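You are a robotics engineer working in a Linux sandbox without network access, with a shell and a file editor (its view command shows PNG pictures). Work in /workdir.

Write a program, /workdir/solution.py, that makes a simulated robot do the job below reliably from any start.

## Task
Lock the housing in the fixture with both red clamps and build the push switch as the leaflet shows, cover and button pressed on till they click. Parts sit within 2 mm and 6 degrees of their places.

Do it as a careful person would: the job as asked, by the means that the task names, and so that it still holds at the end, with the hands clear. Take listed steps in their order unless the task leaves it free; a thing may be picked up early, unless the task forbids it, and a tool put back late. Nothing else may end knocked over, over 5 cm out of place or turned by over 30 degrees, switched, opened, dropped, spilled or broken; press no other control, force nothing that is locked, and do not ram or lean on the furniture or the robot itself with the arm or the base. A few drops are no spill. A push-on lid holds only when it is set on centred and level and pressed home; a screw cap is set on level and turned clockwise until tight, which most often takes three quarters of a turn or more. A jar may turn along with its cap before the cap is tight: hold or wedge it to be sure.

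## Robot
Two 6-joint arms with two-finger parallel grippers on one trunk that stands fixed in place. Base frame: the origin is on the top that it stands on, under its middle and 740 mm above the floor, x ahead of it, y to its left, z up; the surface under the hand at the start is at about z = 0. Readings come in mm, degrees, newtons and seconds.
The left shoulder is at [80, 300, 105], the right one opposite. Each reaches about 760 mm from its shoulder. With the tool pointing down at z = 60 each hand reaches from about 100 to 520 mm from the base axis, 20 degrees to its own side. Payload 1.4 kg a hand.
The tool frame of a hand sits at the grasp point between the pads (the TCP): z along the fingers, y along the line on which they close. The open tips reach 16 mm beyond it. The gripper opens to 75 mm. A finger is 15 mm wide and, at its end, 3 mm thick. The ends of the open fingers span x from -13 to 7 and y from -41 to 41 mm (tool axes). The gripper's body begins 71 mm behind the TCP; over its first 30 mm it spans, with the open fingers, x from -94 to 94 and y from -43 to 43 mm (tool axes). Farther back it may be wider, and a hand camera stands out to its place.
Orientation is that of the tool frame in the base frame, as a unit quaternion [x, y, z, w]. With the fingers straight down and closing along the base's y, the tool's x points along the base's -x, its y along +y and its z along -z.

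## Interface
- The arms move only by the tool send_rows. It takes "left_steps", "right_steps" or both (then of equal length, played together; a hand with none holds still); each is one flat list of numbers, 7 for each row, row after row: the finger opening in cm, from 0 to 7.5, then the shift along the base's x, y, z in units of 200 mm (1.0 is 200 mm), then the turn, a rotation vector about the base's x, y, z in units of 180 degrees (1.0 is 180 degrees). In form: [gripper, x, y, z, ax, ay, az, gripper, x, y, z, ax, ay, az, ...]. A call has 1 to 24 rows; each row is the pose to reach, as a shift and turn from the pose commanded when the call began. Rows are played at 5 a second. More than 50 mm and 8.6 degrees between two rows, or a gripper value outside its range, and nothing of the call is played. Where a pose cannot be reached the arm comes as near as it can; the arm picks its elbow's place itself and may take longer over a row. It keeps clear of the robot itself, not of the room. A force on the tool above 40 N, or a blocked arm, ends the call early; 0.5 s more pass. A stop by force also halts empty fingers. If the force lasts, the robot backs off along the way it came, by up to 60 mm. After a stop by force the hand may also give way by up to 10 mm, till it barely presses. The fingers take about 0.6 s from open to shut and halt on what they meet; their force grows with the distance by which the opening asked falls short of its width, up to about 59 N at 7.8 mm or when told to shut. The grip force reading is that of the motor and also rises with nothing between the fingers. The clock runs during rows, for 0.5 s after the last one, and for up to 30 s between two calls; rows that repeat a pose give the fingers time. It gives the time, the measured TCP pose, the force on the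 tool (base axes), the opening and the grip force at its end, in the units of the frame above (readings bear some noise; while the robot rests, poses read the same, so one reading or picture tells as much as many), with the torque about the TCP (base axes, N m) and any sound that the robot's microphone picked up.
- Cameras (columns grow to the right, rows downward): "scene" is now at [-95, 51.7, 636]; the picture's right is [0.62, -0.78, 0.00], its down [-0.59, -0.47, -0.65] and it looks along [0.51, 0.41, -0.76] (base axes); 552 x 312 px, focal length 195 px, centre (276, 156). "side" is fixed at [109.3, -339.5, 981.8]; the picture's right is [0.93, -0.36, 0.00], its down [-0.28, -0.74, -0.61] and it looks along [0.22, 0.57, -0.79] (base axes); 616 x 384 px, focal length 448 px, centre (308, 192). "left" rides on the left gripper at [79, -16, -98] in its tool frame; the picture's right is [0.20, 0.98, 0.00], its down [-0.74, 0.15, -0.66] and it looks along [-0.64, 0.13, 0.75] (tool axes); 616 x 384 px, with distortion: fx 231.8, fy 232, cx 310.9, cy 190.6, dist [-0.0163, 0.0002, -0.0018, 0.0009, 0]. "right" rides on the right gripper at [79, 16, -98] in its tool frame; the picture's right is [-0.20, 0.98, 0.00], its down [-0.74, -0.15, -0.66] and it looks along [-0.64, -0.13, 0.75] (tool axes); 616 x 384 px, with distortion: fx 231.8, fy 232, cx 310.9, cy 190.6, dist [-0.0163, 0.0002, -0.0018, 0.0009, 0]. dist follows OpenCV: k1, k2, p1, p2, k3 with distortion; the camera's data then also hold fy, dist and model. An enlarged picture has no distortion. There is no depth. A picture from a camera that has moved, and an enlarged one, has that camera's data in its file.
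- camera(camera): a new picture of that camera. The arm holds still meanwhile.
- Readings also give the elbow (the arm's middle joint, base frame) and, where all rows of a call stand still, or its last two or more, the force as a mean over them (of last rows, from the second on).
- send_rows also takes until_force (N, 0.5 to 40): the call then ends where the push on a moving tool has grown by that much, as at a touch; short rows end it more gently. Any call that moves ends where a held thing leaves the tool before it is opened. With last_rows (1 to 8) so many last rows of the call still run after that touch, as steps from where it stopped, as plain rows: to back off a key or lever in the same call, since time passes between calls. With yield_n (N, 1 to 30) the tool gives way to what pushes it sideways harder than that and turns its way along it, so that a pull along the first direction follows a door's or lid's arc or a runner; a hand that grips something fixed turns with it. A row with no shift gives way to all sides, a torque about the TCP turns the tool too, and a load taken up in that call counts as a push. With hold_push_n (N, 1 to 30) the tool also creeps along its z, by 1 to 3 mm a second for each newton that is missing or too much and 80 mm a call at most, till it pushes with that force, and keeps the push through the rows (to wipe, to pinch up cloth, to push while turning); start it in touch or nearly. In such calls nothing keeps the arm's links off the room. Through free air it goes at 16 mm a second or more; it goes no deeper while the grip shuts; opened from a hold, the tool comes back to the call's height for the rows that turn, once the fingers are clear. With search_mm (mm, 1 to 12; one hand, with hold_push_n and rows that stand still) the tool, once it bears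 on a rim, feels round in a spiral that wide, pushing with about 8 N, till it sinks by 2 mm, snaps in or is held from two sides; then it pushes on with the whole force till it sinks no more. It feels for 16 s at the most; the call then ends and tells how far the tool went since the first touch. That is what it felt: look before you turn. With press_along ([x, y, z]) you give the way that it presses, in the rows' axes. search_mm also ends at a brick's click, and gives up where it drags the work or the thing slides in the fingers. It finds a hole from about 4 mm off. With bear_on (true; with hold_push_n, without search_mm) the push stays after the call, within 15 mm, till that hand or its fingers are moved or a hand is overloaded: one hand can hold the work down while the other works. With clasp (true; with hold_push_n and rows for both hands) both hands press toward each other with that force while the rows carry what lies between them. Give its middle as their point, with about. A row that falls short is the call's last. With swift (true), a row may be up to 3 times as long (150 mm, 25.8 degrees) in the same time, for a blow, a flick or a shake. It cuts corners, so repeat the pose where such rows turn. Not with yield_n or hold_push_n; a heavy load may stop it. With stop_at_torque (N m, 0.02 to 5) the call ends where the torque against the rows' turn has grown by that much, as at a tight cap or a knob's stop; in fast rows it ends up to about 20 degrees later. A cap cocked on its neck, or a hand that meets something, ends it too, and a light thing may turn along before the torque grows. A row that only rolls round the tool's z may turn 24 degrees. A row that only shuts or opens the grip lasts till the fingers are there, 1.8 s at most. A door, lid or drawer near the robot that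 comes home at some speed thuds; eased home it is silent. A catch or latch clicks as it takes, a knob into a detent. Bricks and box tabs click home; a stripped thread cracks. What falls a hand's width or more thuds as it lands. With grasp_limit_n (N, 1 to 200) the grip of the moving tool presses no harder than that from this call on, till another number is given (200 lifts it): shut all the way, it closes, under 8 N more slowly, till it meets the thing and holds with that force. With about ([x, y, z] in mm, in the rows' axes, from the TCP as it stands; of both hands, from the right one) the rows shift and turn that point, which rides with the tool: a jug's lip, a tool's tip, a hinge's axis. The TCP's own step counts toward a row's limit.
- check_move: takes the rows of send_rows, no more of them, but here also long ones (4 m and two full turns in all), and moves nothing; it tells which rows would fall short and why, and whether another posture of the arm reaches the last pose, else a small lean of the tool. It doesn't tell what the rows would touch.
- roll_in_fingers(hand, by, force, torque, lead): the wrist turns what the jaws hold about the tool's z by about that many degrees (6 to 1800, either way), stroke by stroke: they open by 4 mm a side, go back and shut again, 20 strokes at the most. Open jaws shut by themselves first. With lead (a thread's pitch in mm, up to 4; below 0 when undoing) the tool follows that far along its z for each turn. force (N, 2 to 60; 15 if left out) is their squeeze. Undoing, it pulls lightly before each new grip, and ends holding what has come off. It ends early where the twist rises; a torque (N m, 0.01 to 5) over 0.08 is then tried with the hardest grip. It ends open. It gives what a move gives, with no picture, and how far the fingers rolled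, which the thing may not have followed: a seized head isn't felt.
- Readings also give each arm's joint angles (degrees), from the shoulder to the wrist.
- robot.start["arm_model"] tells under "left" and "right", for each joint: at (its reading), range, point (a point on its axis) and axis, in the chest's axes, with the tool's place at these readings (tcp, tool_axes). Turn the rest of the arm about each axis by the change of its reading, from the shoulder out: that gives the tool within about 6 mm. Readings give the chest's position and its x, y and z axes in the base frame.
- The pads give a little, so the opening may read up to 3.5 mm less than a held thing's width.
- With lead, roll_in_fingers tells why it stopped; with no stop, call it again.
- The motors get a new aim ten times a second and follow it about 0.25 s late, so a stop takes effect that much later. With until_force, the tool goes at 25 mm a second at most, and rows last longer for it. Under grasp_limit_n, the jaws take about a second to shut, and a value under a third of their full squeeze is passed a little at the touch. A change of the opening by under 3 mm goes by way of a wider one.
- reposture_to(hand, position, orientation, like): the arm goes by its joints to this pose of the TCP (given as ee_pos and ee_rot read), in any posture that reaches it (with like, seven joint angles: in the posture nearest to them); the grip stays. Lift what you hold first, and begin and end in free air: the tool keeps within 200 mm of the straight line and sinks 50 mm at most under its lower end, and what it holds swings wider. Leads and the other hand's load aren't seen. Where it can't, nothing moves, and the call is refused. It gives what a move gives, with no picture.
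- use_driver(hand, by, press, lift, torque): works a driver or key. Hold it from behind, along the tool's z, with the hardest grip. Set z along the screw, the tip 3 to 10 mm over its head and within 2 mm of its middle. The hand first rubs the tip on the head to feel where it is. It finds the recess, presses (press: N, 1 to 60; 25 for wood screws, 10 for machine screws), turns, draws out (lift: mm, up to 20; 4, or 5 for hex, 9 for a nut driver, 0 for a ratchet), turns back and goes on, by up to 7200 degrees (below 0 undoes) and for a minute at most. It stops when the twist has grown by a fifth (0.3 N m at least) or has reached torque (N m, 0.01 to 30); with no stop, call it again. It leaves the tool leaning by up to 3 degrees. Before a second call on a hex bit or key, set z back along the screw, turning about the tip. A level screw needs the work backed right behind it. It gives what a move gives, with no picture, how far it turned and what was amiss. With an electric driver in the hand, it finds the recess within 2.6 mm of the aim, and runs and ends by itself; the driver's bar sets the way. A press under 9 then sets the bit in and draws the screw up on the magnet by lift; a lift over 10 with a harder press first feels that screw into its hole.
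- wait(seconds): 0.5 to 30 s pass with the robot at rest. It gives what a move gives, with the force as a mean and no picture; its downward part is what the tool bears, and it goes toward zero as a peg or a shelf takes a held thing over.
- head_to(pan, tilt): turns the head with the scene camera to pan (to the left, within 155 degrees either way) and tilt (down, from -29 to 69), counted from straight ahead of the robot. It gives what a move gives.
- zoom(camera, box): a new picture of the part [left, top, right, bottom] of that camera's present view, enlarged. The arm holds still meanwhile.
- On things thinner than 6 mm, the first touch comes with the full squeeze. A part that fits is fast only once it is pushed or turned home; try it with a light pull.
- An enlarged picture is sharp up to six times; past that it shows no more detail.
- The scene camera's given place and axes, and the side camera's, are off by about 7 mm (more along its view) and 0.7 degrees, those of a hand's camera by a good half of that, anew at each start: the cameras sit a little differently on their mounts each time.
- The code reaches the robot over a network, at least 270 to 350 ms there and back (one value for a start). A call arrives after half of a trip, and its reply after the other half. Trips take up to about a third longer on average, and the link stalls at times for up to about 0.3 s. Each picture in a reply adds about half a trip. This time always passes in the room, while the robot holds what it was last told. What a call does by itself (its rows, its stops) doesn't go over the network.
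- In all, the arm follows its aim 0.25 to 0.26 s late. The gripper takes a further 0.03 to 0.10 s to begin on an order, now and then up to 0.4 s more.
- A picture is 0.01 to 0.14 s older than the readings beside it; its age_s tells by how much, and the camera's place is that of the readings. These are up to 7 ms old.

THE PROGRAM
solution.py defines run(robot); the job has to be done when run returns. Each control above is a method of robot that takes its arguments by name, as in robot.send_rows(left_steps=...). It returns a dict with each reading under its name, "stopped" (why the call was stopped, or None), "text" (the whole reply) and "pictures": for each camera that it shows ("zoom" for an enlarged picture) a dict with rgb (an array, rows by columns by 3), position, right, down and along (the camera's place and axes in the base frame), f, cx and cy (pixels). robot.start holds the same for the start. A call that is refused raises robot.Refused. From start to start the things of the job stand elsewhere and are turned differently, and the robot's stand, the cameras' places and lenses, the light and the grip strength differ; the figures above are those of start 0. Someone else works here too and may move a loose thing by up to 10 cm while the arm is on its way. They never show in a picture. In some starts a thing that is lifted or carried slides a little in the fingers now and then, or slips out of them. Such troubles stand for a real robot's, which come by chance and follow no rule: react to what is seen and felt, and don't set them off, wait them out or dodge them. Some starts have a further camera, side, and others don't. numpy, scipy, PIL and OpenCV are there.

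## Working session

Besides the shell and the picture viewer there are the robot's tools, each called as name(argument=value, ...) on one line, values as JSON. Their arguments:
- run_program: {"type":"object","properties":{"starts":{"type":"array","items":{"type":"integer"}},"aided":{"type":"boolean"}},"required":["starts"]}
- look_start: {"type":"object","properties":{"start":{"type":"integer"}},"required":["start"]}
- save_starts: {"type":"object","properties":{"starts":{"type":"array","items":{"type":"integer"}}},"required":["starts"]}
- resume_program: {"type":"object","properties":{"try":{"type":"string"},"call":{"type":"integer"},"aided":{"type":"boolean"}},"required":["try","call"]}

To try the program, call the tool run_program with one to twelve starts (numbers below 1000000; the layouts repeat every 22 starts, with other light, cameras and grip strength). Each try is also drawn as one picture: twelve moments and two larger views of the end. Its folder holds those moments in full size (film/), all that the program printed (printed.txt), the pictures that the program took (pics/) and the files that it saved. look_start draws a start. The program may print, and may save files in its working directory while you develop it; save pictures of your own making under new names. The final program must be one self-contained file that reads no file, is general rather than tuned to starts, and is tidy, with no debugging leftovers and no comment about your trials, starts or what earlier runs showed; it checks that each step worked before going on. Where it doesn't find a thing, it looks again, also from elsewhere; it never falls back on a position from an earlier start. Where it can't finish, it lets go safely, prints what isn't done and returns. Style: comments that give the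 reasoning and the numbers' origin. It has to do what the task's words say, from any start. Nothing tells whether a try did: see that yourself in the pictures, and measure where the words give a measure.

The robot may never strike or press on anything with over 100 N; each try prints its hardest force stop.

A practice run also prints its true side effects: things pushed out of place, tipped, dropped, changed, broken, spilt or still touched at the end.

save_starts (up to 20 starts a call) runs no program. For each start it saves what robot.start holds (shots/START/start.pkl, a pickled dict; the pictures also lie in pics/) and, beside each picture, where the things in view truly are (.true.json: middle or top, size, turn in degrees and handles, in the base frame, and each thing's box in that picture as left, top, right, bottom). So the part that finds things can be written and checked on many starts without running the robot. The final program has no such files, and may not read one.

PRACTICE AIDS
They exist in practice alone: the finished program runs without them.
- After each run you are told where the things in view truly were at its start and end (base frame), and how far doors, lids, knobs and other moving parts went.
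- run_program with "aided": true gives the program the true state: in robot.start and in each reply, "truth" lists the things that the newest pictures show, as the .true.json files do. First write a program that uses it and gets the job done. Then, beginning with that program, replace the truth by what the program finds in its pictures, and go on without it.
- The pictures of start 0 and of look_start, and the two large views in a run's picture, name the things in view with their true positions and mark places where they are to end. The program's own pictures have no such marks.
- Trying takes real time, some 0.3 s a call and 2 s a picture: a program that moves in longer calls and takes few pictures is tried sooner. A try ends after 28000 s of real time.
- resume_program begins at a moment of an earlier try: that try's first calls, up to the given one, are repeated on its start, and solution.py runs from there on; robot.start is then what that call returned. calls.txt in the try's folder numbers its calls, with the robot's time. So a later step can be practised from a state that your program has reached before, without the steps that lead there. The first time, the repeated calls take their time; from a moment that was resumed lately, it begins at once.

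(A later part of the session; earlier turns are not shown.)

```bash
cd /workdir && cat parts/10_geom.py parts/20_shape.py parts/25_body.py parts/40_fit.py
```

```text
from collections import namedtuple
from itertools import product

import cv2
import numpy as np
from scipy import ndimage
from scipy.sparse import csgraph
from scipy.spatial import ConvexHull
from scipy.spatial.transform import Rotation


# ======================================================================================
# Rigid transforms.  Millimetres and degrees throughout; a twist is [shift, rotation vector].
# ======================================================================================

def rot_x(degrees):
    c, s = np.cos(np.radians(degrees)), np.sin(np.radians(degrees))
    return np.array([[1, 0, 0], [0, c, -s], [0, s, c]])


def rot_y(degrees):
    c, s = np.cos(np.radians(degrees)), np.sin(np.radians(degrees))
    return np.array([[c, 0, s], [0, 1, 0], [-s, 0, c]])


def rot_z(degrees):
    c, s = np.cos(np.radians(degrees)), np.sin(np.radians(degrees))
    return np.array([[c, -s, 0], [s, c, 0], [0, 0, 1]])


def pose(R=None, p=(0, 0, 0)):
    T = np.eye(4)
    if R is not None:
        T[:3, :3] = R
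    T[:3, 3] = p
    return T


def shift(x=0.0, y=0.0, z=0.0):
    return pose(None, (x, y, z))


def upright(x, y, yaw, z=0.0):
    return pose(rot_z(yaw), (x, y, z))


def inv(T):
    return pose(T[:3, :3].T, -T[:3, :3].T @ T[:3, 3])


def apply(T, points):
    return np.asarray(points, float) @ T[:3, :3].T + T[:3, 3]


def from_twist(x):
    return pose(cv2.Rodrigues(np.radians(np.asarray(x[3:], float)))[0], x[:3])


def to_twist(T):
    return np.r_[T[:3, 3], Rotation.from_matrix(T[:3, :3]).as_rotvec(degrees=True)]


def adjoint(T):
    """Matrix that carries a small twist from the frame T into T's parent frame."""
    R, (x, y, z) = T[:3, :3], T[:3, 3]
    A = np.zeros((6, 6))
    A[:3, :3] = A[3:, 3:] = R
    A[:3, 3:] = np.radians(np.array([[0, -z, y], [z, 0, -x], [-y, x, 0]]) @ R)
    return A


def spread(*sigmas):
    """Covariance of independent errors."""
    return np.diag(np.square(np.array(sigmas, float)))


def yaw_of(T):
    return np.degrees(np.arctan2(T[1, 0], T[0, 0]))


def tilt_of(T):
    return np.degrees(np.arccos(np.clip(T[2, 2], -1, 1)))


def wrap(degrees, period=360):
    return (degrees + period / 2) % period - period / 2


def unit(v):
    return v / (np.linalg.norm(v, axis=-1, keepdims=True) + 1e-12)


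def norm(v):
    return float(np.linalg.norm(v))


def off_segment(points, a, b):
    """Distance of points from the straight piece between a and b."""
    points, along = points - a, np.subtract(b, a)
    t = np.clip((points * along).sum(-1, keepdims=True) / np.square(along).sum(-1, keepdims=True), 0, 1)
    return np.linalg.norm(points - t * along, axis=-1)


# ======================================================================================
# Wire-frame shapes
# ======================================================================================

def box(width, depth, corner=0.01, key=None):
    """Outline of a box with cut corners, as its distance from the middle every 45 degrees.
    The larger key cut lies at the corner (-x, -y)."""
    a, b = width / 2, depth / 2
    slant = (a + b - corner) / np.sqrt(2)
    keyed = slant if key is None else (a + b - key) / np.sqrt(2)
    return np.array([a, slant, b, slant, a, keyed, b, slant])


def disc(radius, sides=24):
    return np.full(sides, float(radius))


class Solid:
    """A convex body, given by its corners and its bounding planes."""

    def __init__(self, corners, planes):
        self.corners, self.planes = corners, planes
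        self.middle = (corners.min(0) + corners.max(0)) / 2
        self.radius = np.linalg.norm(corners - self.middle, axis=1).max()

    def moved(self, T):
        normals = self.planes[:, :3] @ T[:3, :3].T
        return Solid(apply(T, self.corners), np.c_[normals, self.planes[:, 3] + normals @ T[:3, 3]])

    def grown(self, margin):
        return Solid(self.corners, self.planes + (0, 0, 0, margin))

    def distance(self, points):
        """Never more than the true distance, so it errs on the safe side."""
        return (points @ self.planes[:, :3].T - self.planes[:, 3]).max(-1)

    def hides(self, points, eye):
        """Which of the points lie behind or inside the body, seen from the eye."""
        start = points @ self.planes[:, :3].T - self.planes[:, 3]
        rate = (self.planes[:, :3] @ eye - self.planes[:, 3]) - start
        t = -start / np.where(np.abs(rate) < 1e-9, 1e-9, rate)
        enter = np.where(rate < 0, t, 0).max(1)
        leave = np.where(rate >= 0, t, 1).min(1)
        return np.maximum(enter, 0) < np.minimum(leave, 1)


def hidden(points, eye, solids):
    """Which of the points are hidden by any of the bodies.  Only rays that pass near one are traced."""
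    result = np.zeros(len(points), bool)
    if len(solids) and len(points):
        toward = np.array([solid.middle for solid in solids]) - eye
        tangent = np.square(toward).sum(1) - np.square([solid.radius for solid in solids])
        near = toward @ unit(points - eye).T > np.where(tangent > 0, np.sqrt(np.abs(tangent)), -np.inf)[:, None]
        for k in np.flatnonzero(near.any(1)):
            result[near[k]] |= solids[k].hides(points[near[k]], eye)
    return result


def hull(points):
    points = np.array(points, float)
    planes = np.unique(np.round(ConvexHull(points).equations, 6), axis=0)
    return Solid(points, planes * [1, 1, 1, -1])


def block(xs, ys, zs):
    return hull([(x, y, z) for x in xs for y in ys for z in zs])


class Shape:
    """The edges of a thing as sample points, each with its direction and the normals of the two
    faces that meet there, plus the convex bodies that can hide them."""

    def __init__(self, step):
        self.step = step
        self.samples = np.zeros((0, 15))
        self.solids = []

    def edge(self, a, b, normal_a, normal_b, outline_only=False, sunk=0.0):
        length = norm(b - a)
        if length < 0.15:
            return
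        n = int(np.ceil(length / self.step))
        t = (np.arange(n)[:, None] + 0.5) / n
        rest = np.array([*(b - a) / length, *normal_a, *normal_b, outline_only, sunk, length / n])
        self.samples = np.vstack([self.samples, np.hstack([a + t * (b - a), np.tile(rest, (n, 1))])])

    def sweep(self, outline, profile, at, sunk=0.0):
        """Sweep a profile of (height, inset) points round an outline.  The profile runs so that
        the material lies to its inner side: up an outer wall, inward over a top, down a pocket."""
        angles = np.radians(360 * np.arange(len(outline)) / len(outline))
        out = np.c_[np.cos(angles), np.sin(angles), 0 * angles]
        side = np.c_[-np.sin(angles), np.cos(angles), 0 * angles]
        rings = []
        for z, inset in profile:
            d = outline - inset
            along = (np.roll(d, -1) - d * np.cos(angles[1])) / np.sin(angles[1])
            rings.append(apply(at, out * d[:, None] + side * along[:, None] + [0, 0, z]))
        normals = [unit(out * (z1 - z0) + [0, 0, i1 - i0]) @ at[:3, :3].T
                   for (z0, i0), (z1, i1) in zip(profile, profile[1:])]
        for j in range(1, len(profile) - 1):
            # A bevel is lit much like the top beside it, so their common edge shows only as an outline.
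            slopes = sorted(n[0] @ at[:3, 2] for n in normals[j - 1:j + 1])
            faint = 0.5 < slopes[0] < 0.9
            for k in range(len(outline)):
                a, b = rings[j][k - 1], rings[j][k]
                if (b - a) @ at[:3, :3] @ side[k] > 0:
                    self.edge(a, b, normals[j - 1][k], normals[j][k], faint, sunk)
                if profile[j + 1][0] - profile[j][0] > 3:
                    self.edge(b, rings[j + 1][k], normals[j][k], normals[j][(k + 1) % len(outline)],
                              outline_only=len(outline) > 8)
        return rings

    def body(self, outline, bottom, top, bevel=0.0, foot=0.0, at=np.eye(4)):
        """An upright prism; bevel and foot are the 45 degree cuts round its top and bottom."""
        profile = [(bottom, foot + 1), (bottom, foot)] + [(bottom + foot, 0)] * bool(foot)
        profile += [(top - bevel, 0)] * bool(bevel) + [(top, bevel), (top, bevel + 1)]
        self.solids.append(hull(np.concatenate(self.sweep(outline, profile, at)[1:-1])))

    def mark(self, outline, at):
        """An outline on a flat face: a screw, an inlay or the rim of a hole."""
        self.sweep(outline, [(0, -1), (0, 0), (0, 1)], at)

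    def pocket(self, outline, lead_in, at):
        """The rim of a pocket with a 45 degree lead-in."""
        self.sweep(outline, [(0, -lead_in - 1), (0, -lead_in), (-lead_in, 0), (-lead_in - 1, 0)], at, sunk=4.0)

    def slab(self, corners, thickness):
        """A flat convex piece, given by the corners of its face, anticlockwise as seen from outside."""
        corners = np.array(corners, float)
        normal = unit(np.cross(corners[1] - corners[0], corners[2] - corners[1]))
        for a, b in zip(corners, np.roll(corners, -1, 0)):
            side = unit(np.cross(b - a, normal))
            self.edge(a, b, side, normal)
            self.edge(a - thickness * normal, b - thickness * normal, side, -normal, outline_only=True)
        self.solids.append(hull(np.r_[corners, corners - thickness * normal]))

    def visible(self, eye, T=np.eye(4), others=()):
        """Mask of the samples seen from the eye, with the shape at T among other bodies."""
        s, own_eye = self.samples, apply(inv(T), eye)
        ray = unit(own_eye - s[:, :3])
        facing_a, facing_b = (ray * s[:, 6:9]).sum(1), (ray * s[:, 9:12]).sum(1)
        seen = np.where(s[:, 12] > 0, facing_a * facing_b < 0, np.maximum(facing_a, facing_b) > 0.03)
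        lifted = s[:, :3] + ray * (0.6 + s[:, 13:14])
        seen[seen] = ~hidden(lifted[seen], own_eye, self.solids)
        seen[seen] = ~hidden(apply(T, lifted[seen]), eye, others)
        return seen

    def thinned(self, count):
        shape = Shape(self.step)
        shape.samples, shape.solids = self.samples[::1 + len(self.samples) // count], self.solids
        return shape

    @property
    def corners(self):
        return np.concatenate([solid.corners for solid in self.solids])

# ======================================================================================
# The robot's build.  Lengths are those of robot.start["arm_model"]; joints count from the upright
# upper arm, the level forearm and the hand that points straight down.
# ======================================================================================

SIDES = {"left": 1, "right": -1}
OTHER = {"left": "right", "right": "left"}
UPPER_ARM, FOREARM, WRIST = 264.0, (245.0, 60.0), 74.0
TOOL_OFFSET = np.array([44.0, 0.0, 166.3])          # from the wrist to the TCP, in tool axes
DOWN = np.diag([-1.0, 1.0, -1.0])
JOINT_AXES = (2, 1, 1, 1, 0, 2)
# The ranges less 2 degrees; shoulder and elbow also keep the arm well away from its singular postures.
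JOINT_LOW = np.array([-148, -52, -67, -178, -88, -118.0])
JOINT_HIGH = np.array([148, 118, 85, -2, 88, 118.0])
FOLDED = np.array([0, -44, 22, -22, 0, 0.0])        # the hand is then 220 mm up, close to its shoulder
TIP = 15.4                                          # the fingertips lie this far beyond the TCP
FULL_OPENING = 75.0


def shoulder(side):
    return np.array([60.0, 300.0 * SIDES[side], 105.0])


def link_frames(side, joints):
    """Frames of the six links and of the tool, for one set of joint angles or an array of them."""
    angles = np.radians(np.asarray(joints, float))
    origins = (shoulder(side), (20, 0, 0), (0, 0, UPPER_ARM), (FOREARM[0], 0, FOREARM[1]), (0, 0, -WRIST), (0, 0, 0))
    frames, T = [], np.eye(4)
    for j, (axis, origin) in enumerate(zip(JOINT_AXES, origins)):
        a, b = (axis + 1) % 3, (axis + 2) % 3
        step = np.tile(pose(None, origin), angles.shape[:-1] + (1, 1))
        step[..., a, a] = step[..., b, b] = np.cos(angles[..., j])
        step[..., b, a] = np.sin(angles[..., j])
        step[..., a, b] = -step[..., b, a]
        T = T @ step
        frames.append(T)
    return frames + [T @ pose(DOWN, DOWN @ TOOL_OFFSET)]


def tool_frame(side, joints):
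    return link_frames(side, joints)[-1]


def joints_at(side, T):
    """Joint angles (elbow up) for one tool pose or an array of them; NaN where it is too far."""
    R = T[..., :3, :3]
    w = T[..., :3, 3] - R @ TOOL_OFFSET - shoulder(side)
    heading = np.arctan2(w[..., 1], w[..., 0])
    c, s = np.cos(heading)[..., None], np.sin(heading)[..., None]
    M = R @ DOWN
    ahead, aside = c * M[..., 0, :] + s * M[..., 1, :], c * M[..., 1, :] - s * M[..., 0, :]
    pitch = np.arctan2(ahead[..., 2], M[..., 2, 2])
    r = np.hypot(w[..., 0], w[..., 1]) + WRIST * np.sin(pitch) - 20
    z = w[..., 2] + WRIST * np.cos(pitch)
    span, fore = np.hypot(r, z), np.hypot(*FOREARM)
    with np.errstate(invalid="ignore"):
        lean = np.pi / 2 - np.arctan2(z, r) - np.arccos((span ** 2 + UPPER_ARM ** 2 - fore ** 2) / (2 * span * UPPER_ARM))
        elbow = (np.pi / 2 + np.arctan2(FOREARM[1], FOREARM[0])
                 - np.arccos((UPPER_ARM ** 2 + fore ** 2 - span ** 2) / (2 * UPPER_ARM * fore)))
    return np.degrees(np.stack([heading, lean, elbow, pitch - lean - elbow, np.arcsin(np.clip(-aside[..., 2], -1, 1)),
                                np.arctan2(aside[..., 0], aside[..., 1])], -1))


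def joint_room(joints):
    """Degrees left to the nearest end of a joint."""
    return np.nan_to_num(np.minimum(joints - JOINT_LOW, JOINT_HIGH - joints).min(-1), nan=-99)


# Cross-sections of a finger as (z, x of its back edge, thickness); its straight edge lies at x = 6.
FINGER = ((TIP, -6, 2.8), (-10, -26, 7.3), (-22, -42, 12.5), (-52, -95, 27))


def finger_section(section, opening, finger):
    z, back, thickness = section
    return [(x, finger * (opening / 2 + t), z) for x in (6, back) for t in (0, thickness)]


def finger_solids(opening):
    return [hull(finger_section(a, opening, finger) + finger_section(b, opening, finger))
            for finger in (-1, 1) for a, b in zip(FINGER, FINGER[1:])]


def finger_shape(opening):
    """The edges near the fingertips that a hand camera sees as an outline."""
    shape = Shape(1.0)
    for finger in (-1, 1):
        cap, tip, kink, front, heel, back = (np.array([x, finger * (opening / 2 + t), z]) for x, t, z in (
            (6.45, 0.94, 14.43), (5.87, 2.82, 15.06), (5.96, 7.14, -9.24), (6, 0, 15.35), (-5.9, 0, 15.2), (-26, 0, -10.46)))
        for a, b, normal in ((cap, tip, (1, 0, 0)), (tip, kink, (1, 0, 0)),
                             (front, heel, (0, -finger, 0)), (heel, back, (0, -finger, 0))):
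            shape.edge(a, b, normal, normal)
    return shape


def camera_corners(camera):
    """The hand camera is a 28 mm cube behind its lens."""
    return apply(camera, [(x, y, z) for x in (-14, 14) for y in (-14, 14) for z in (-28, 0)])


def hand_balls(opening, camera):
    """The hand as balls (x, y, z, radius) in the tool frame; they lie closest at the fingertips."""
    zs, backs, thicknesses = np.array(FINGER)[::-1].T
    points = []
    for z in (TIP, 12, 8, 3, -3, -10, -20, -31, -42, -52):
        back, thickness = np.interp(z, zs, backs), np.interp(z, zs, thicknesses)
        for x in np.linspace(back, 6, 3 if z > -15 else 5):
            points += [(x, finger * (opening / 2 + t), z) for finger in (-1, 1) for t in (0, thickness)]
    rail = max(50, opening / 2 + 33)
    points += [(x, y, z) for x in (-98, -46, 6) for y in (-rail, 0, rail) for z in (-55, -85)]
    points += list(camera_corners(camera))
    balls = [(*p, 0) for p in points] + [(x, camera[1, 3] * (x + 44) / 123, -115, 9) for x in (0, 25, 50)]
    balls = np.array(balls + [(-44, 0, z, 34) for z in (-110, -140, -166, -200, -240)])
    balls[:, 3] += 0.05 * np.maximum(np.linalg.norm(balls[:, :3] - (0, 0, TIP), axis=1) - 30, 0)    # for 3 degrees of error
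    return balls


def carried(frames, balls):
    """The middles of balls that ride with each of some frames."""
    return np.einsum("nij,mj->nmi", frames[:, :3, :3], balls[:, :3]) + frames[:, None, :3, 3]


# Balls round the forearm, in its own frame.
FOREARM_BALLS = np.array([(0, 0, 0, 48)] + [(x, 0, 60, 42) for x in (45, 95, 145, 195, 245)], float)


def arm_solids(side, joints, opening, camera):
    """One arm as convex bodies, as it hides things and stands in the other arm's way."""
    _, upper, fore, wrist, _, _, tool = link_frames(side, joints)
    rail = max(50, opening / 2 + 33)
    hand = finger_solids(opening) + [block((-98, 8), (-rail, rail), (-90, -52)), block((-78, -10), (-34, 34), (-200, -85)),
                                     block((-20, 85), sorted((0, 1.4 * camera[1, 3])), (-124, -106)), hull(camera_corners(camera))]
    return [solid.moved(tool) for solid in hand] + [
        block((-36, 36), (-38, 38), (-30, UPPER_ARM + 36)).moved(upper),
        block((-36, 275), (-38, 38), (15, 98)).moved(fore), block((-42, 70), (-42, 42), (-120, 30)).moved(wrist)]


def column(x, y, radius, bottom, top):
    turns = np.radians(np.arange(0, 360, 30))
    return hull([(x + radius * np.cos(a), y + radius * np.sin(a), z) for a in turns for z in (bottom, top)])


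# The pole that leans back from the origin up to the head, and the arms' bases with their plates.
STAND = [column(0, 0, 52, 0, 14), column(0, 0, 44, 0, 60),
         hull(np.r_[column(0, 0, 24, 0, 1).corners, column(-140, 0, 24, 450, 451).corners]),
         *[column(65, y, 50, 0, 142) for y in (-300, 300)], *[block((23, 97), (y - 101, y + 101), (0, 4)) for y in (-300, 300)]]
# The robot refuses to bring a hand into these capsules (two ends and a radius).
# They were measured with check_move and are right to about 10 mm.
GUARDS = [((0, 0, 0), (0, 0, 35), 54), ((0, 0, 0), (-140, 0, 450), 34), *[((70, y - 78, 40), (70, y + 78, 40), 38) for y in (-300, 300)]]
UPPER_ARM_GUARD = 42

# ======================================================================================
# Fitting shapes to pictures
# ======================================================================================

def sample_image(image, uv):
    """Bilinear look-up at an array of pixel positions of any shape."""
    flat = np.asarray(uv, np.float32).reshape(-1, 2)
    padded = np.resize(flat, (-(-len(flat) // 1024) * 1024, 2)).reshape(-1, 1024, 2)
    values = cv2.remap(image, padded, None, cv2.INTER_LINEAR, borderMode=cv2.BORDER_REPLICATE)
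    return values.reshape(padded.shape[0] * 1024, -1)[:len(flat)].reshape(uv.shape[:-1] + image.shape[2:])


class View:
    """A picture without distortion, and the camera's pose T in the frame that we work in."""

    def __init__(self, picture):
        self.f, self.centre = float(picture["f"]), np.array([picture["cx"], picture["cy"]], float)
        rgb = np.ascontiguousarray(picture["rgb"][..., :3])
        if "dist" in picture:
            (cx, cy), fy = self.centre, picture["fy"]
            rgb = cv2.undistort(rgb, np.array([[self.f, 0, cx], [0, fy, cy], [0, 0, 1]]),
                                np.array(picture["dist"], float), None,
                                np.array([[self.f, 0, cx], [0, self.f, cy], [0, 0, 1]]))
        self.centre -= 0.5          # the given centre counts from the first pixel's corner
        self.rgb = rgb
        self.smooth = cv2.GaussianBlur(rgb.astype(np.float32), (0, 0), 0.7)
        self.size = np.array(rgb.shape[1::-1])
        axes = np.array([picture["right"], picture["down"], picture["along"]], float).T
        self.given = pose(Rotation.from_matrix(axes).as_matrix(), picture["position"])
        self.T = self.given

    @property
    def eye(self):
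        return self.T[:3, 3]

    def pixels(self, in_camera):
        return self.centre + self.f * in_camera[..., :2] / np.maximum(in_camera[..., 2:], 1.0)

    def project(self, points):
        return self.pixels(apply(inv(self.T), points))

    def inside(self, uv, border=2):
        return ((uv > border) & (uv < self.size - 1 - border)).all(-1)

    def on_plane(self, uv, z):
        """Where the rays through these pixels meet the level plane at height z."""
        xy = (np.asarray(uv, float) - self.centre) / self.f
        ray = np.concatenate([xy, np.ones_like(xy[..., :1])], -1) @ self.T[:3, :3].T
        return self.eye + ray * ((z - self.eye[2]) / np.minimum(ray[..., 2:], -1e-3))

    def edges_of(self, shape, T, seen):
        """For the chosen samples of a shape at T: pixel, unit normal in the picture, the normal
        shift per twist of the shape, and the length that each stands for, in pixels."""
        M = inv(self.T) @ T
        s = shape.samples[seen]
        P, D = apply(M, s[:, :3]), s[:, 3:6] @ M[:3, :3].T
        z = np.maximum(P[:, 2:], 1.0)
        tangent = self.f * (D[:, :2] - P[:, :2] / z * D[:, 2:]) / z
        normal = unit(tangent[:, ::-1] * [-1, 1])
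        gradient = (self.f / z * np.c_[normal, -(normal * P[:, :2] / z).sum(1)]) @ M[:3, :3]
        jacobian = np.c_[gradient, np.radians(np.cross(s[:, :3], gradient))]
        return self.pixels(P), normal, jacobian, np.linalg.norm(tangent, axis=1) * s[:, 14]

    def nearest_edges(self, uv, normal, scale):
        """Search along each normal.  Gives the mean offset of the picture's edges there, weighted by
        their contrast and by a bell of the given width, and how sure (0 to 1) that there is one."""
        reach = int(np.ceil(3 * scale)) + 2
        t = np.arange(-reach - 1, reach + 2, dtype=float)
        line = uv[:, None] + t[:, None] * normal[:, None]
        aside = 1.2 * normal[:, None, ::-1] * [1, -1]
        profile = sum(sample_image(self.smooth, line + k * aside) for k in (-1, 0, 1)) / 3
        slope = np.linalg.norm(profile[:, 2:] - profile[:, :-2], axis=2)
        left, mid, right = slope[:, :-2], slope[:, 1:-1], slope[:, 2:]
        where = t[2:-2] + np.clip(0.5 * (right - left) / np.maximum(2 * mid - left - right, 1e-6), -0.5, 0.5)
        contrast = np.maximum(mid - 3, 0) / (profile[:, 2:-2].mean(2) + 40)     # 3 grey levels are grain
        peak = (mid >= left) & (mid > right) & (mid > 0.4 * ndimage.maximum_filter1d(mid, 9))   # no halos
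        strength = peak * contrast ** 2 / (contrast ** 2 + 0.07 ** 2)
        weight = strength * np.exp(-0.5 * (where / scale) ** 2)
        total = weight.sum(1)
        return (weight * where).sum(1) / (total + 1e-9), np.minimum(total, 1.0)


class Fit:
    """A fitted pose T, the information that the pictures alone gave on it, the share of the
    shape's visible edges that were found (support) and their length in pixels.  The merit is the
    support, less a little for the surprise: the squared sigmas that it lies from the expected pose."""

    def __init__(self, T, information, pull, support, length, surprise):
        self.T, self.information, self.pull = T, information, pull
        self.support, self.length, self.merit = support, length, support - 0.003 * surprise


def seen_samples(view, shape, T, others):
    return shape.visible(view.eye, T, others) & view.inside(view.project(apply(T, shape.samples[:, :3])), 3)


def fit_shape(views, shape, expected, covariance, others=(), start=None, capture=1.5):
    """Move the shape until its edges lie on those of the pictures.  It is drawn toward the expected
    pose by the covariance (of a twist in its own frame); the search narrows from capture (mm)
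    to under a pixel."""
    T = expected if start is None else start
    prior = np.linalg.inv(covariance)
    for stage in (0, 0, 0.15, 0.3, 0.45, 0.6, 0.7, 0.8, 0.9, 1, 1, 1, 1):
        information, pull, found, length = np.zeros((6, 6)), np.zeros(6), 0.0, 1e-9
        for view in views:
            seen = seen_samples(view, shape, T, others)
            if seen.sum() < 3:
                continue
            wide = np.clip(capture * view.f / norm(view.eye - T[:3, 3]), 1.0, 14.0)
            scale = wide ** (1 - stage) * 0.8 ** stage
            uv, normal, J, span = view.edges_of(shape, T, seen)
            offset, sure = view.nearest_edges(uv, normal, scale)
            # Errors along an edge are alike, so 25 pixels of it count as one measurement.
            w = sure * span / 25 / (0.5 * scale) ** 2
            information += J.T @ (J * w[:, None])
            pull += J.T @ (w * offset)
            found, length = found + sure @ span, length + span.sum()
        step = np.linalg.solve(information + prior, pull - prior @ to_twist(inv(expected) @ T))
        T = T @ from_twist(step)
    offset = to_twist(inv(expected) @ T)
    return Fit(T, information, pull - information @ step, found / length, length, offset @ prior @ offset)
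```

```bash
cd /workdir && cat parts/85_handling.py parts/90_job.py; cat v/q.py
```

```text
# ======================================================================================
# Picking up, setting down, fitting and pressing
# ======================================================================================

GRIP_FORCE = 35


class Handler(Planner):
    def __init__(self, robot):
        super().__init__(robot)
        self.attempt = None         # the side and tool pose of what is being tried
        self.source = None          # where the held part came from
        self.fitted, self.snapped = set(), set()
        self.presses = dict.fromkeys(PARTS, 0)

    def confirm(self, arm, name):
        if not self.look(arm, name)[0]:
            if name in PARTS:
                self.lose(name)
            raise Setback(f"the {name} is not where it was")

    def close_on(self, arm, name, grasp, opening):
        """Come down over a thing, lining up by eye, and grip it.  Gives the way back, as a function of the tool's pose."""
        def target():
            return self.pose(name) @ grasp.approach

        def above(T):
            return backed_off(T, rise if vertical else rise / -T[2, 2], vertical)

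        vertical, gap = self.belief.parent[name] is not None, (opening - grasp.span) / 2
        top = apply(self.pose(name), kind_of(name).corners)[:, 2].max()
        rise = top + 10 - apply(target(), lattice((-6, 6), (-opening / 2, opening / 2), [TIP]))[:, 2].min()
        self.call_on(arm)
        self.attempt, arm.grip = (arm.side, target()), opening
        self.travel(arm, arm.solve(above(target())))
        for _ in range(1 if gap > 7 else 3):
            self.confirm(arm, name)
            if not arm.settle(above(target()), within=gap / 4, height=4):
                break
        arm.move(target())
        for _ in range(2):
            self.confirm(arm, name)
            if not arm.settle(target(), within=1.3):
                break
        arm.set_fingers(0, grasp_limit_n=GRIP_FORCE)
        if not max(grasp.width - 5, 2) < arm.opening < grasp.span + 2.5:
            arm.set_fingers(opening)
            arm.withdraw(above(arm.T))
            raise Setback(f"the fingers did not close on the {name}")
        return above

    def pick(self, arm, name, grasp, opening):
        above, self.source = self.close_on(arm, name, grasp, opening), self.pose(name)
        # The pads have centred the part and turned it square to themselves.
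        T, pad = self.belief.relative(arm.tool, name)[0], apply(grasp.T, PAD)
        square = Rotation.align_vectors([[0, 1, 0]], [T[:3, :3] @ grasp.T[:3, 1]])[0].as_matrix() @ T[:3, :3]
        self.belief.put(name, pose(square, apply(T, pad) * (1, 0, 1) - square @ pad), np.zeros((6, 6)), arm.tool)
        arm.held, arm.width = name, max(grasp.width, arm.opening)
        skew = norm(to_twist(inv(grasp.T) @ grasp.approach)[3:])
        self.may_slide(arm, 0.8 + skew / 8, 0.4 + skew / 20, 0.7 + skew / 2, 2 + skew / 4)
        say("closed", arm.opening, grasp.width, grasp.span)
        arm.withdraw(shift(z=4) @ arm.T, shift(z=4) @ above(arm.T))
        self.check_hold(arm)

    def may_slide(self, arm, along, across, twist, swing):
        """Allow for the held part to shift along the pads and across them, to twist, and to swing between them."""
        A = adjoint(inv(self.belief.value[arm.held]) @ shift(*PAD))
        self.belief.loosen(arm.held, A @ spread(along, across, along, twist, swing, twist) @ A.T)

    def landmarks(self):
        """The large things from which the seats are reckoned."""
        return ["fixture"] + [name for name in ("housing", "cover") if name in self.fitted]

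    def check_hold(self, arm, at_seat=False):
        """Measure how the part sits in the fingers now, since it may have slid, and where its seat is."""
        name = arm.held
        self.may_slide(arm, 0.5, 0.1, 0.2, 1.5)
        view = self.picture(arm, name, *[SEATS[name].base] * at_seat)
        if at_seat and not any([self.measure(view, landmark) for landmark in self.landmarks()]):
            raise Setback("the fixture cannot be made out")
        if not self.measure(view, name):
            self.may_slide(arm, 3, 0.3, 1, 10)
            if not self.measure(view, name):
                raise Setback(f"the {name} cannot be made out in the fingers")

    def let_go(self, arm, wider, base, T, doubt):
        """Open by so many mm; the part is then taken to lie at T in its base."""
        arm.relax()
        arm.set_fingers(arm.width + wider)
        self.belief.put(arm.held, T, doubt, base)
        arm.held = None

    def set_down(self, arm, touch, rest):
        name = arm.held
        tool = touch @ inv(self.belief.value[name])
        self.attempt = arm.side, tool
        self.travel(arm, arm.solve(backed_off(tool, 30, False)))
        arm.move(shift(z=4) @ tool)
        arm.move(shift(z=-5) @ tool, touching=True)        # the arm knows the bench's height to about 3 mm
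        self.let_go(arm, 14, None, rest, level_spread(rest, 4, 0.3, 0.1, 6))
        arm.withdraw(backed_off(arm.T, 38, False))
        self.confirm(arm, name)

    def rake(self, arm, name, stroke, move):
        """Draw a part along the bench with the shut fingers."""
        self.call_on(arm)
        tool, dip = self.pose(name) @ stroke, arm.dip(self.pose(name)[:3, 3])
        self.attempt, arm.grip = (arm.side, tool), 0
        self.travel(arm, arm.solve(tool) - 25 * dip)
        for _ in range(2):
            self.confirm(arm, name)
            # The picture may show that the edge is a little farther than the arm can go.
            tool = next((T for back in range(0, 9, 2) for T in [shift(*back * unit(move)) @ self.pose(name) @ stroke]
                         if arm.room(arm.solve(T)) > -0.5), tool)
            arm.follow([arm.solve(tool) - 12 * dip])
        # Aiming at the bench's level makes the fingers bear on the edge with 2 or 3 N.
        path = arm.solve(np.array([shift(*t * move) @ tool for t in np.linspace(0, 1, 16)]))
        arm.follow([path[0], *path + (apply(tool, (0, 0, TIP))[2] - 4) * dip], touching=True)
        say("raked", fmt(inv(shift(*move) @ tool) @ arm.T), arm.force)
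        arm.follow([arm.joints - 35 * dip], touching=True)
        self.belief.put(name, shift(*move) @ self.pose(name), spread(12, 12, 1, 1, 1, 15))
        self.lose(name)

    def push(self, arm, name, force):
        """Press straight down, ever harder, until something snaps or the force (N) is reached.  The
        reading is rough, but it keeps the push clear of the robot's own stop at 40 N."""
        start, heard = arm.T, len(arm.sounds)
        for push in np.arange(6, force + 1, 6):
            arm.follow([arm.solve(shift(z=-push / STIFFNESS) @ start)], touching=True)
            say("push", push, fmt(self.belief.relative("fixture", arm.tool)[0]), arm.force, arm.sounds[heard:])
            if arm.sounds[heard:] or arm.force > min(force + 6, 28) or arm.T[2, 3] < start[2, 3] - 8:
                break

    def note_snap(self, arm, name, heard):
        if SEATS[name].snaps and any("snap" in sound or "click" in sound for sound in arm.sounds[heard:]):
            self.snapped.add(name)

    def insert(self, arm, turn):
        """Lower the held part into its seat, lining it up by eye above each gate.  If it does not pass,
        the next tries aim a little aside, first along the fingers' x, which the camera judges worst."""
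        name, seat, heard = arm.held, SEATS[arm.held], len(arm.sounds)

        def tool_at(z, aside=(0, 0)):
            T = self.seat(name, turn, z) @ inv(self.belief.value[name])
            return shift(*T[:2, :2] @ aside) @ T

        def height():
            return self.belief.relative(seat.base, name)[0][2, 3]

        def lower(gate, aside):
            """Gives whether the part passed the gate."""
            for look in range(4):
                above = tool_frame(arm.side, arm.solve(tool_at(gate - 1, aside)) - 5.5 * dip) @ self.belief.value[arm.tool]
                if not arm.settle(above, within=0.6, point=self.belief.value[name][:3, 3]) and look:
                    break
                self.check_hold(arm, at_seat=True)
            say("entry", fmt(inv(self.seat(name, turn, gate)) @ self.pose(name)))
            path, last = [arm.joints + t * (height() - gate + 3) * dip for t in (0.5, 1)], gate == seat.gates[-1]
            if last:
                # Aiming 12 mm too deep presses it home with about 6 N.
                path += [arm.solve(tool_at(z, aside)) for z in np.arange(gate - 6, seat.z - 12, -4)]
            arm.follow(path, touching=True)
            say("down", fmt(inv(self.seat(name, turn, 0)) @ self.pose(name)), arm.force, arm.sounds[heard:])
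            if last and seat.snaps and not arm.sounds[heard:]:
                self.push(arm, name, 12)        # much more would slide the part in the fingers
            self.note_snap(arm, name, heard)
            if name in self.snapped:
                return True
            self.check_hold(arm, at_seat=True)
            say("seen", fmt(inv(self.seat(name, turn, 0)) @ self.pose(name)))
            return height() < min(gate - 1.5, seat.z + (1.5 if seat.snaps else 4) if last else gate)

        self.attempt, dip = (arm.side, tool_at(seat.z + 3)), arm.dip(self.seat(name)[:3, 3])
        self.travel(arm, arm.solve(tool_at(seat.gates[0] + 22)))
        self.check_hold(arm, at_seat=True)
        for gate in seat.gates:
            for aside in ((0, 0), (0, 0), (1.4, 0), (-1.4, 0), (0, 1.2), (0, -1.2)):
                if name in self.snapped or lower(gate, aside):
                    break
                arm.withdraw(shift(z=gate + 4 - height()) @ arm.T)
            else:
                raise Setback(f"the {name} does not go in")
        self.let_go(arm, 5, seat.base, upright(seat.x, seat.y, turn, seat.z), spread(0.4, 0.4, 0.5 if name in self.snapped else 2, 0.7, 0.7, 0.7))
        arm.withdraw(shift(z=28) @ arm.T)
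        self.check_seat(arm, name)

    def off_seat(self, name):
        """How far (mm) a part lies beside or above its seat, and its tilt.  It cannot lie below."""
        T = inv(self.seat(name)) @ self.pose(name)
        return norm([*T[:2, 3], max(T[2, 3], 0)]), tilt_of(T)

    def check_seat(self, arm, name):
        """Measure a part that should be in its seat, from a second place if it is not made out at once."""
        for again in (False, True):
            view = self.picture(arm, name, SEATS[name].base)
            for landmark in self.landmarks():
                self.measure(view, landmark)
            if self.measure(view, name):
                break
            self.belief.loosen(name, spread(2, 2, 5, 6, 6, 4))
            arm = None if again else self.go_and_see(self.pose(name)[:3, 3], 170, afresh=True)
            if arm is None:
                self.lose(name)
                raise Setback(f"the {name} is not in its place")
        distance, tilt = self.off_seat(name)
        say("seat", name, fmt(inv(self.seat(name)) @ self.pose(name)))
        # The job allows 2 mm and 6 degrees.  A part that has snapped or was pressed can be nowhere but home,
        # so its picture only has to rule out that it has come off again.
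        sure = name in self.snapped or self.presses[name] > 0
        if distance < (3.5 if sure else 2) and tilt < 5 and (name in self.snapped or not SEATS[name].snaps):
            self.fitted.add(name)
        else:
            self.snapped.discard(name)

    def press(self, name):
        """Press a part home with the fingertips."""
        kind, span, choices = kind_of(name), SEATS[name].span, []
        point = np.array([0, 0, kind.size[2] + 4 if name != "housing" else HOUSING_TOP + 4])
        options = [pinch(point, yaw, pitch) for yaw in range(90, 450, 180 if span > 20 else 90) for pitch in (0, -10, 10, -20, 20)]
        for arm in self.arms.values():
            costs = self.awkwardness(arm, self.pose(name) @ options, span, self.obstacles(arm, name), 0.5, True)
            choices += [(cost + (180 - tilt_of(T)) / 10, arm, T) for cost, T in zip(costs, options)]
        cost, arm, T = min(choices, key=lambda choice: choice[0])
        if not np.isfinite(cost):
            raise Setback(f"the {name} cannot be pressed")
        self.call_on(arm)
        self.attempt, arm.grip, heard = (arm.side, self.pose(name) @ T), span, len(arm.sounds)
        self.travel(arm, arm.solve(shift(z=20) @ self.pose(name) @ T))
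        for rise in (20, 5):
            self.look(arm, SEATS[name].base, name)
            arm.settle(shift(z=rise - 2) @ self.pose(name) @ T, within=1.0)
        arm.move(self.pose(name) @ T, touching=True)
        self.push(arm, name, 30 if SEATS[name].snaps else 12)
        self.note_snap(arm, name, heard)
        self.presses[name] += 1
        arm.relax()
        arm.set_fingers(span)
        arm.withdraw(shift(z=25) @ arm.T)
        arm.set_fingers(45)         # out of the camera's way
        self.belief.loosen(name, spread(0.5, 0.5, 3, 3, 3, 1))
        self.check_seat(arm, name)

    # ---- The clamps ---------------------------------------------------------------------

    def clamp_angle(self, name):
        return -CLAMPS[name] * yaw_of(self.belief.value[name])

    def measure_clamp(self, arm, name, expected):
        """Find a clamp's angle: near the expected one, or else wherever it fits best."""
        def assume(angle):
            self.belief.put(name, clamp_pose(CLAMPS[name], angle), spread(0.3, 0.3, 0.3, 0.1, 0.1, 4), "fixture")

        def merit(angle):
            assume(angle)
            return self.fit(view, name).merit

        assume(expected)
        view = self.picture(arm, name, "housing")
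        for landmark in self.landmarks():
            self.measure(view, landmark)
        if not self.measure(view, name):
            assume(max(range(0, 91, 10), key=merit))
            self.measure(view, name)

    def turn_clamp(self, name):
        """Take a clamp by its wing and turn it toward shut, as far as one hold allows.  It clicks at 90
        degrees; the hand goes 4 further, since the wrist trails under load."""
        def clamp_at(angle):
            return self.pose("fixture") @ clamp_pose(CLAMPS[name], angle)

        angles, choices = np.linspace(self.clamp_angle(name), 94, 13), []
        options = [Grasp(T, 7.8, (pitch / 20) ** 2, T, 7.8) for yaw in (90, 270) for pitch in range(-30, 31, 10) for T in [pinch((0, 0, 90.5), yaw, pitch)]]
        for arm in self.arms.values():
            costs = self.awkwardness(arm, [clamp_at(angle) @ grasp.T for grasp in options for angle in angles], 24,
                                     self.obstacles(arm, name), 2.5, True).reshape(len(options), -1)
            for grasp, along, count in zip(options, costs, np.isfinite(costs).cumprod(1).sum(1)):
                if count > 2:
                    choices.append((along[:count].max() + grasp.cost + (count < len(angles)) * (STAGING + 5 - count / 3), arm, grasp, count))
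        if not choices:
            raise Setback(f"the {name} is out of reach")
        _, arm, grasp, count = min(choices, key=lambda choice: choice[0])
        above = self.close_on(arm, name, grasp, 24)
        hold, heard = inv(clamp_at(self.clamp_angle(name))) @ arm.T, len(arm.sounds)
        arm.move(*[clamp_at(angle) @ hold for angle in angles[1:count]], touching=True)
        say("turned", fmt(inv(self.pose("fixture")) @ arm.T @ inv(hold)), self.robot.last[arm.side + "_wrist_force"], arm.sounds[heard:])
        arm.relax()
        arm.set_fingers(24)
        arm.withdraw(above(arm.T))
        self.belief.loosen("housing", spread(0.2, 0.2, 0.3, 0.2, 0.2, 0.2))
        self.measure_clamp(arm, name, min(90, angles[count - 1]))
        say("clamp", name, self.clamp_angle(name))
        if self.clamp_angle(name) > (80 if arm.sounds[heard:] else 87):
            self.fitted.add(name)

# ======================================================================================
# The job
# ======================================================================================

STEPS = ["housing", *CLAMPS, *list(PARTS)[1:]]      # the leaflet's order


class Job(Handler):
    def deliver(self, arm, giving_up=False):
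        """Fit the held part, or set it down if a new grasp serves better, at worst where it came from."""
        name = arm.held
        grasp = Grasp(inv(self.belief.value[name]), arm.width)
        (fitting,), (turn,) = ([np.inf], [0]) if giving_up else self.fitting_costs(arm, name, [grasp])
        staging, touch, rest = self.staging(arm, name, grasp) if fitting > STAGING else (np.inf, None, None)
        say("deliver", name, fitting, staging, touch is not None and fmt(touch))
        if fitting < staging:
            self.presses[name] = 0
            self.insert(arm, turn)
        elif np.isfinite(staging):
            self.set_down(arm, touch, rest)
        else:
            self.set_down(arm, self.source, self.source)

    def advance(self, name):
        """Do whatever brings a step nearer to its end, judging by where things are now."""
        self.attempt = None
        holders = [arm for arm in self.arms.values() if arm.held]
        if name in CLAMPS:
            self.turn_clamp(name)
        elif holders:
            self.deliver(holders[0])
        elif name not in self.known:
            self.find(name)
        elif self.belief.parent[name] and self.off_seat(name)[0] < 10 and self.presses[name] < 2:
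            self.press(name)
        else:
            self.fetch(name)

    def fetch(self, name):
        """Pick a part up, unless it is better raked to an easier place first.  Slender ones may tip over."""
        grasp, size = self.choose_grasp(name), kind_of(name).size
        raking = 15 + 3 * size[2] / min(size[:2])
        stroke = self.choose_stroke(name) if grasp[0] > raking - 5 and not self.belief.parent[name] else [np.inf]
        if raking + stroke[0] < grasp[0]:
            self.rake(stroke[1], name, *stroke[2:])
        elif np.isfinite(grasp[0]):
            self.pick(grasp[1], name, *grasp[2:])
        else:
            self.lose(name)         # a fresh look may show it otherwise
            raise Setback(f"the {name} cannot be gripped")

    def recover(self):
        """After a setback: note what failed, find out what the hands hold, and get them into free air."""
        if self.attempt:
            self.failures.append(self.attempt)
        for arm in self.arms.values():
            if arm.held:
                arm.set_fingers(0)
                if arm.opening < max(arm.width - 8, 2):
                    self.lose(arm.held)
                    arm.held = None
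            elif arm.grip == 0 and arm.opening > 2:
                arm.set_fingers(arm.opening + 12)
            if self.clearance(arm, arm.joints[None], arm.opening, self.obstacles(arm), floor=TALLEST_PART)[0] < TRAVEL_ROOM:
                ways = [backed_off(arm.T, 35, vertical) for vertical in (True, False)]
                arm.withdraw(max(ways, key=lambda T: min(arm.room(arm.solve(T)), 0)))

    def insist(self, action, done, tries):
        """Repeat an action until it is done, recovering from setbacks."""
        troubled = False
        for _ in range(tries):
            if done():
                break
            try:
                if troubled:
                    troubled = False
                    self.recover()
                action()
            except Exception as trouble:        # a refused call or a failed computation is a setback too
                print(f"setback: {trouble}")
                say("SETBACK", trouble, "" if isinstance(trouble, Setback) else __import__("traceback").format_exc())
                troubled = True
        return done()

    def build(self):
        if not self.insist(self.survey, lambda: "left clamp" in self.known, 3):
            return
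        # The surest hints come first, so that a part that is found cannot be taken for another.
        for name in sorted(PARTS, key=lambda name: -max([hint.quality for hint in self.hints[PARTS[name]]] + [0])):
            self.insist(lambda: self.find(name), lambda: name in self.known, 2)
        for name in STEPS:
            self.stages.clear()
            if not self.insist(lambda: self.advance(name), lambda: name in self.fitted, 24):
                return

    def finish(self):
        for arm in self.arms.values():
            self.insist(lambda: self.deliver(arm, giving_up=True), lambda: not arm.held, 3)
            self.insist(lambda: self.park(arm), arm.is_parked, 3)
        missing = [name for name in STEPS if name not in self.fitted]
        print("not done: " + ", ".join(missing) if missing else "the switch is built and clamped")


def run(robot):
    job = Job(robot)
    job.build()
    job.finish()
import sys;sys.path.insert(0,'/workdir')
from lib import *
from scipy.optimize import minimize
what=sys.argv[1]
F=[loadfit(f) for f in sorted(glob.glob(f'runs/035_start*/fits/*_{what}.pkl'))]
F=[(v,d) for v,d in F if v.f>1000 and d['fit'][2,3]<30][:16];print(len(F))
def lamp(p):
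    s=Shape(1.2);s.body(disc(6),0,p[0],foot=p[4]);s.body(disc(p[1]),p[0],p[2]);s.mark(disc(p[3]),shift(z=p[2]));return s
def button(p):
    s=Shape(1.5);s.body(disc(12),0,p[0],bevel=p[1],foot=p[2]);return s
def sc(s,show=False):
    fits=[fit_shape([v],s,d['E'],spread(3,3,3,.5,.5,3),d['others'],d['fit'],1.0) for v,d in F]
    if show:
        print([round(f.support,2) for f in fits],np.mean([f.T[2,3]-d['E'][2,3] for f,(v,d) in zip(fits,F)]))
        ims=[draw(v,s,f.T,d['others'],k=2)[100:668,300:932] for f,(v,d) in zip(fits,F)][:12:2];cv2.imwrite(f'v/{what}.png',np.vstack([np.hstack(ims[:3]),np.hstack(ims[3:6])]))
    return np.mean([f.support for f in fits])
print(sc(KINDS[what].shape,True))
fn,p={'lamp':(lamp,[16,5.5,30,5,1]),'button':(button,[15,1.6,1])}[what];p=np.array(p,float);b=sc(fn(p))
for step in(1,.5,.25):
    for i in range(len(p)):
        for sg in(1,-1):
            while True:
                q=p.copy();q[i]+=sg*step*(.5 if (what=='lamp' and i in(1,3,4)) else 1)
                if q.min()<.05: break
                c=sc(fn(q))
                if c>b+.001: b,p=c,q
                else: break
    print(p,b,flush=True)
sc(fn(p),True)
```

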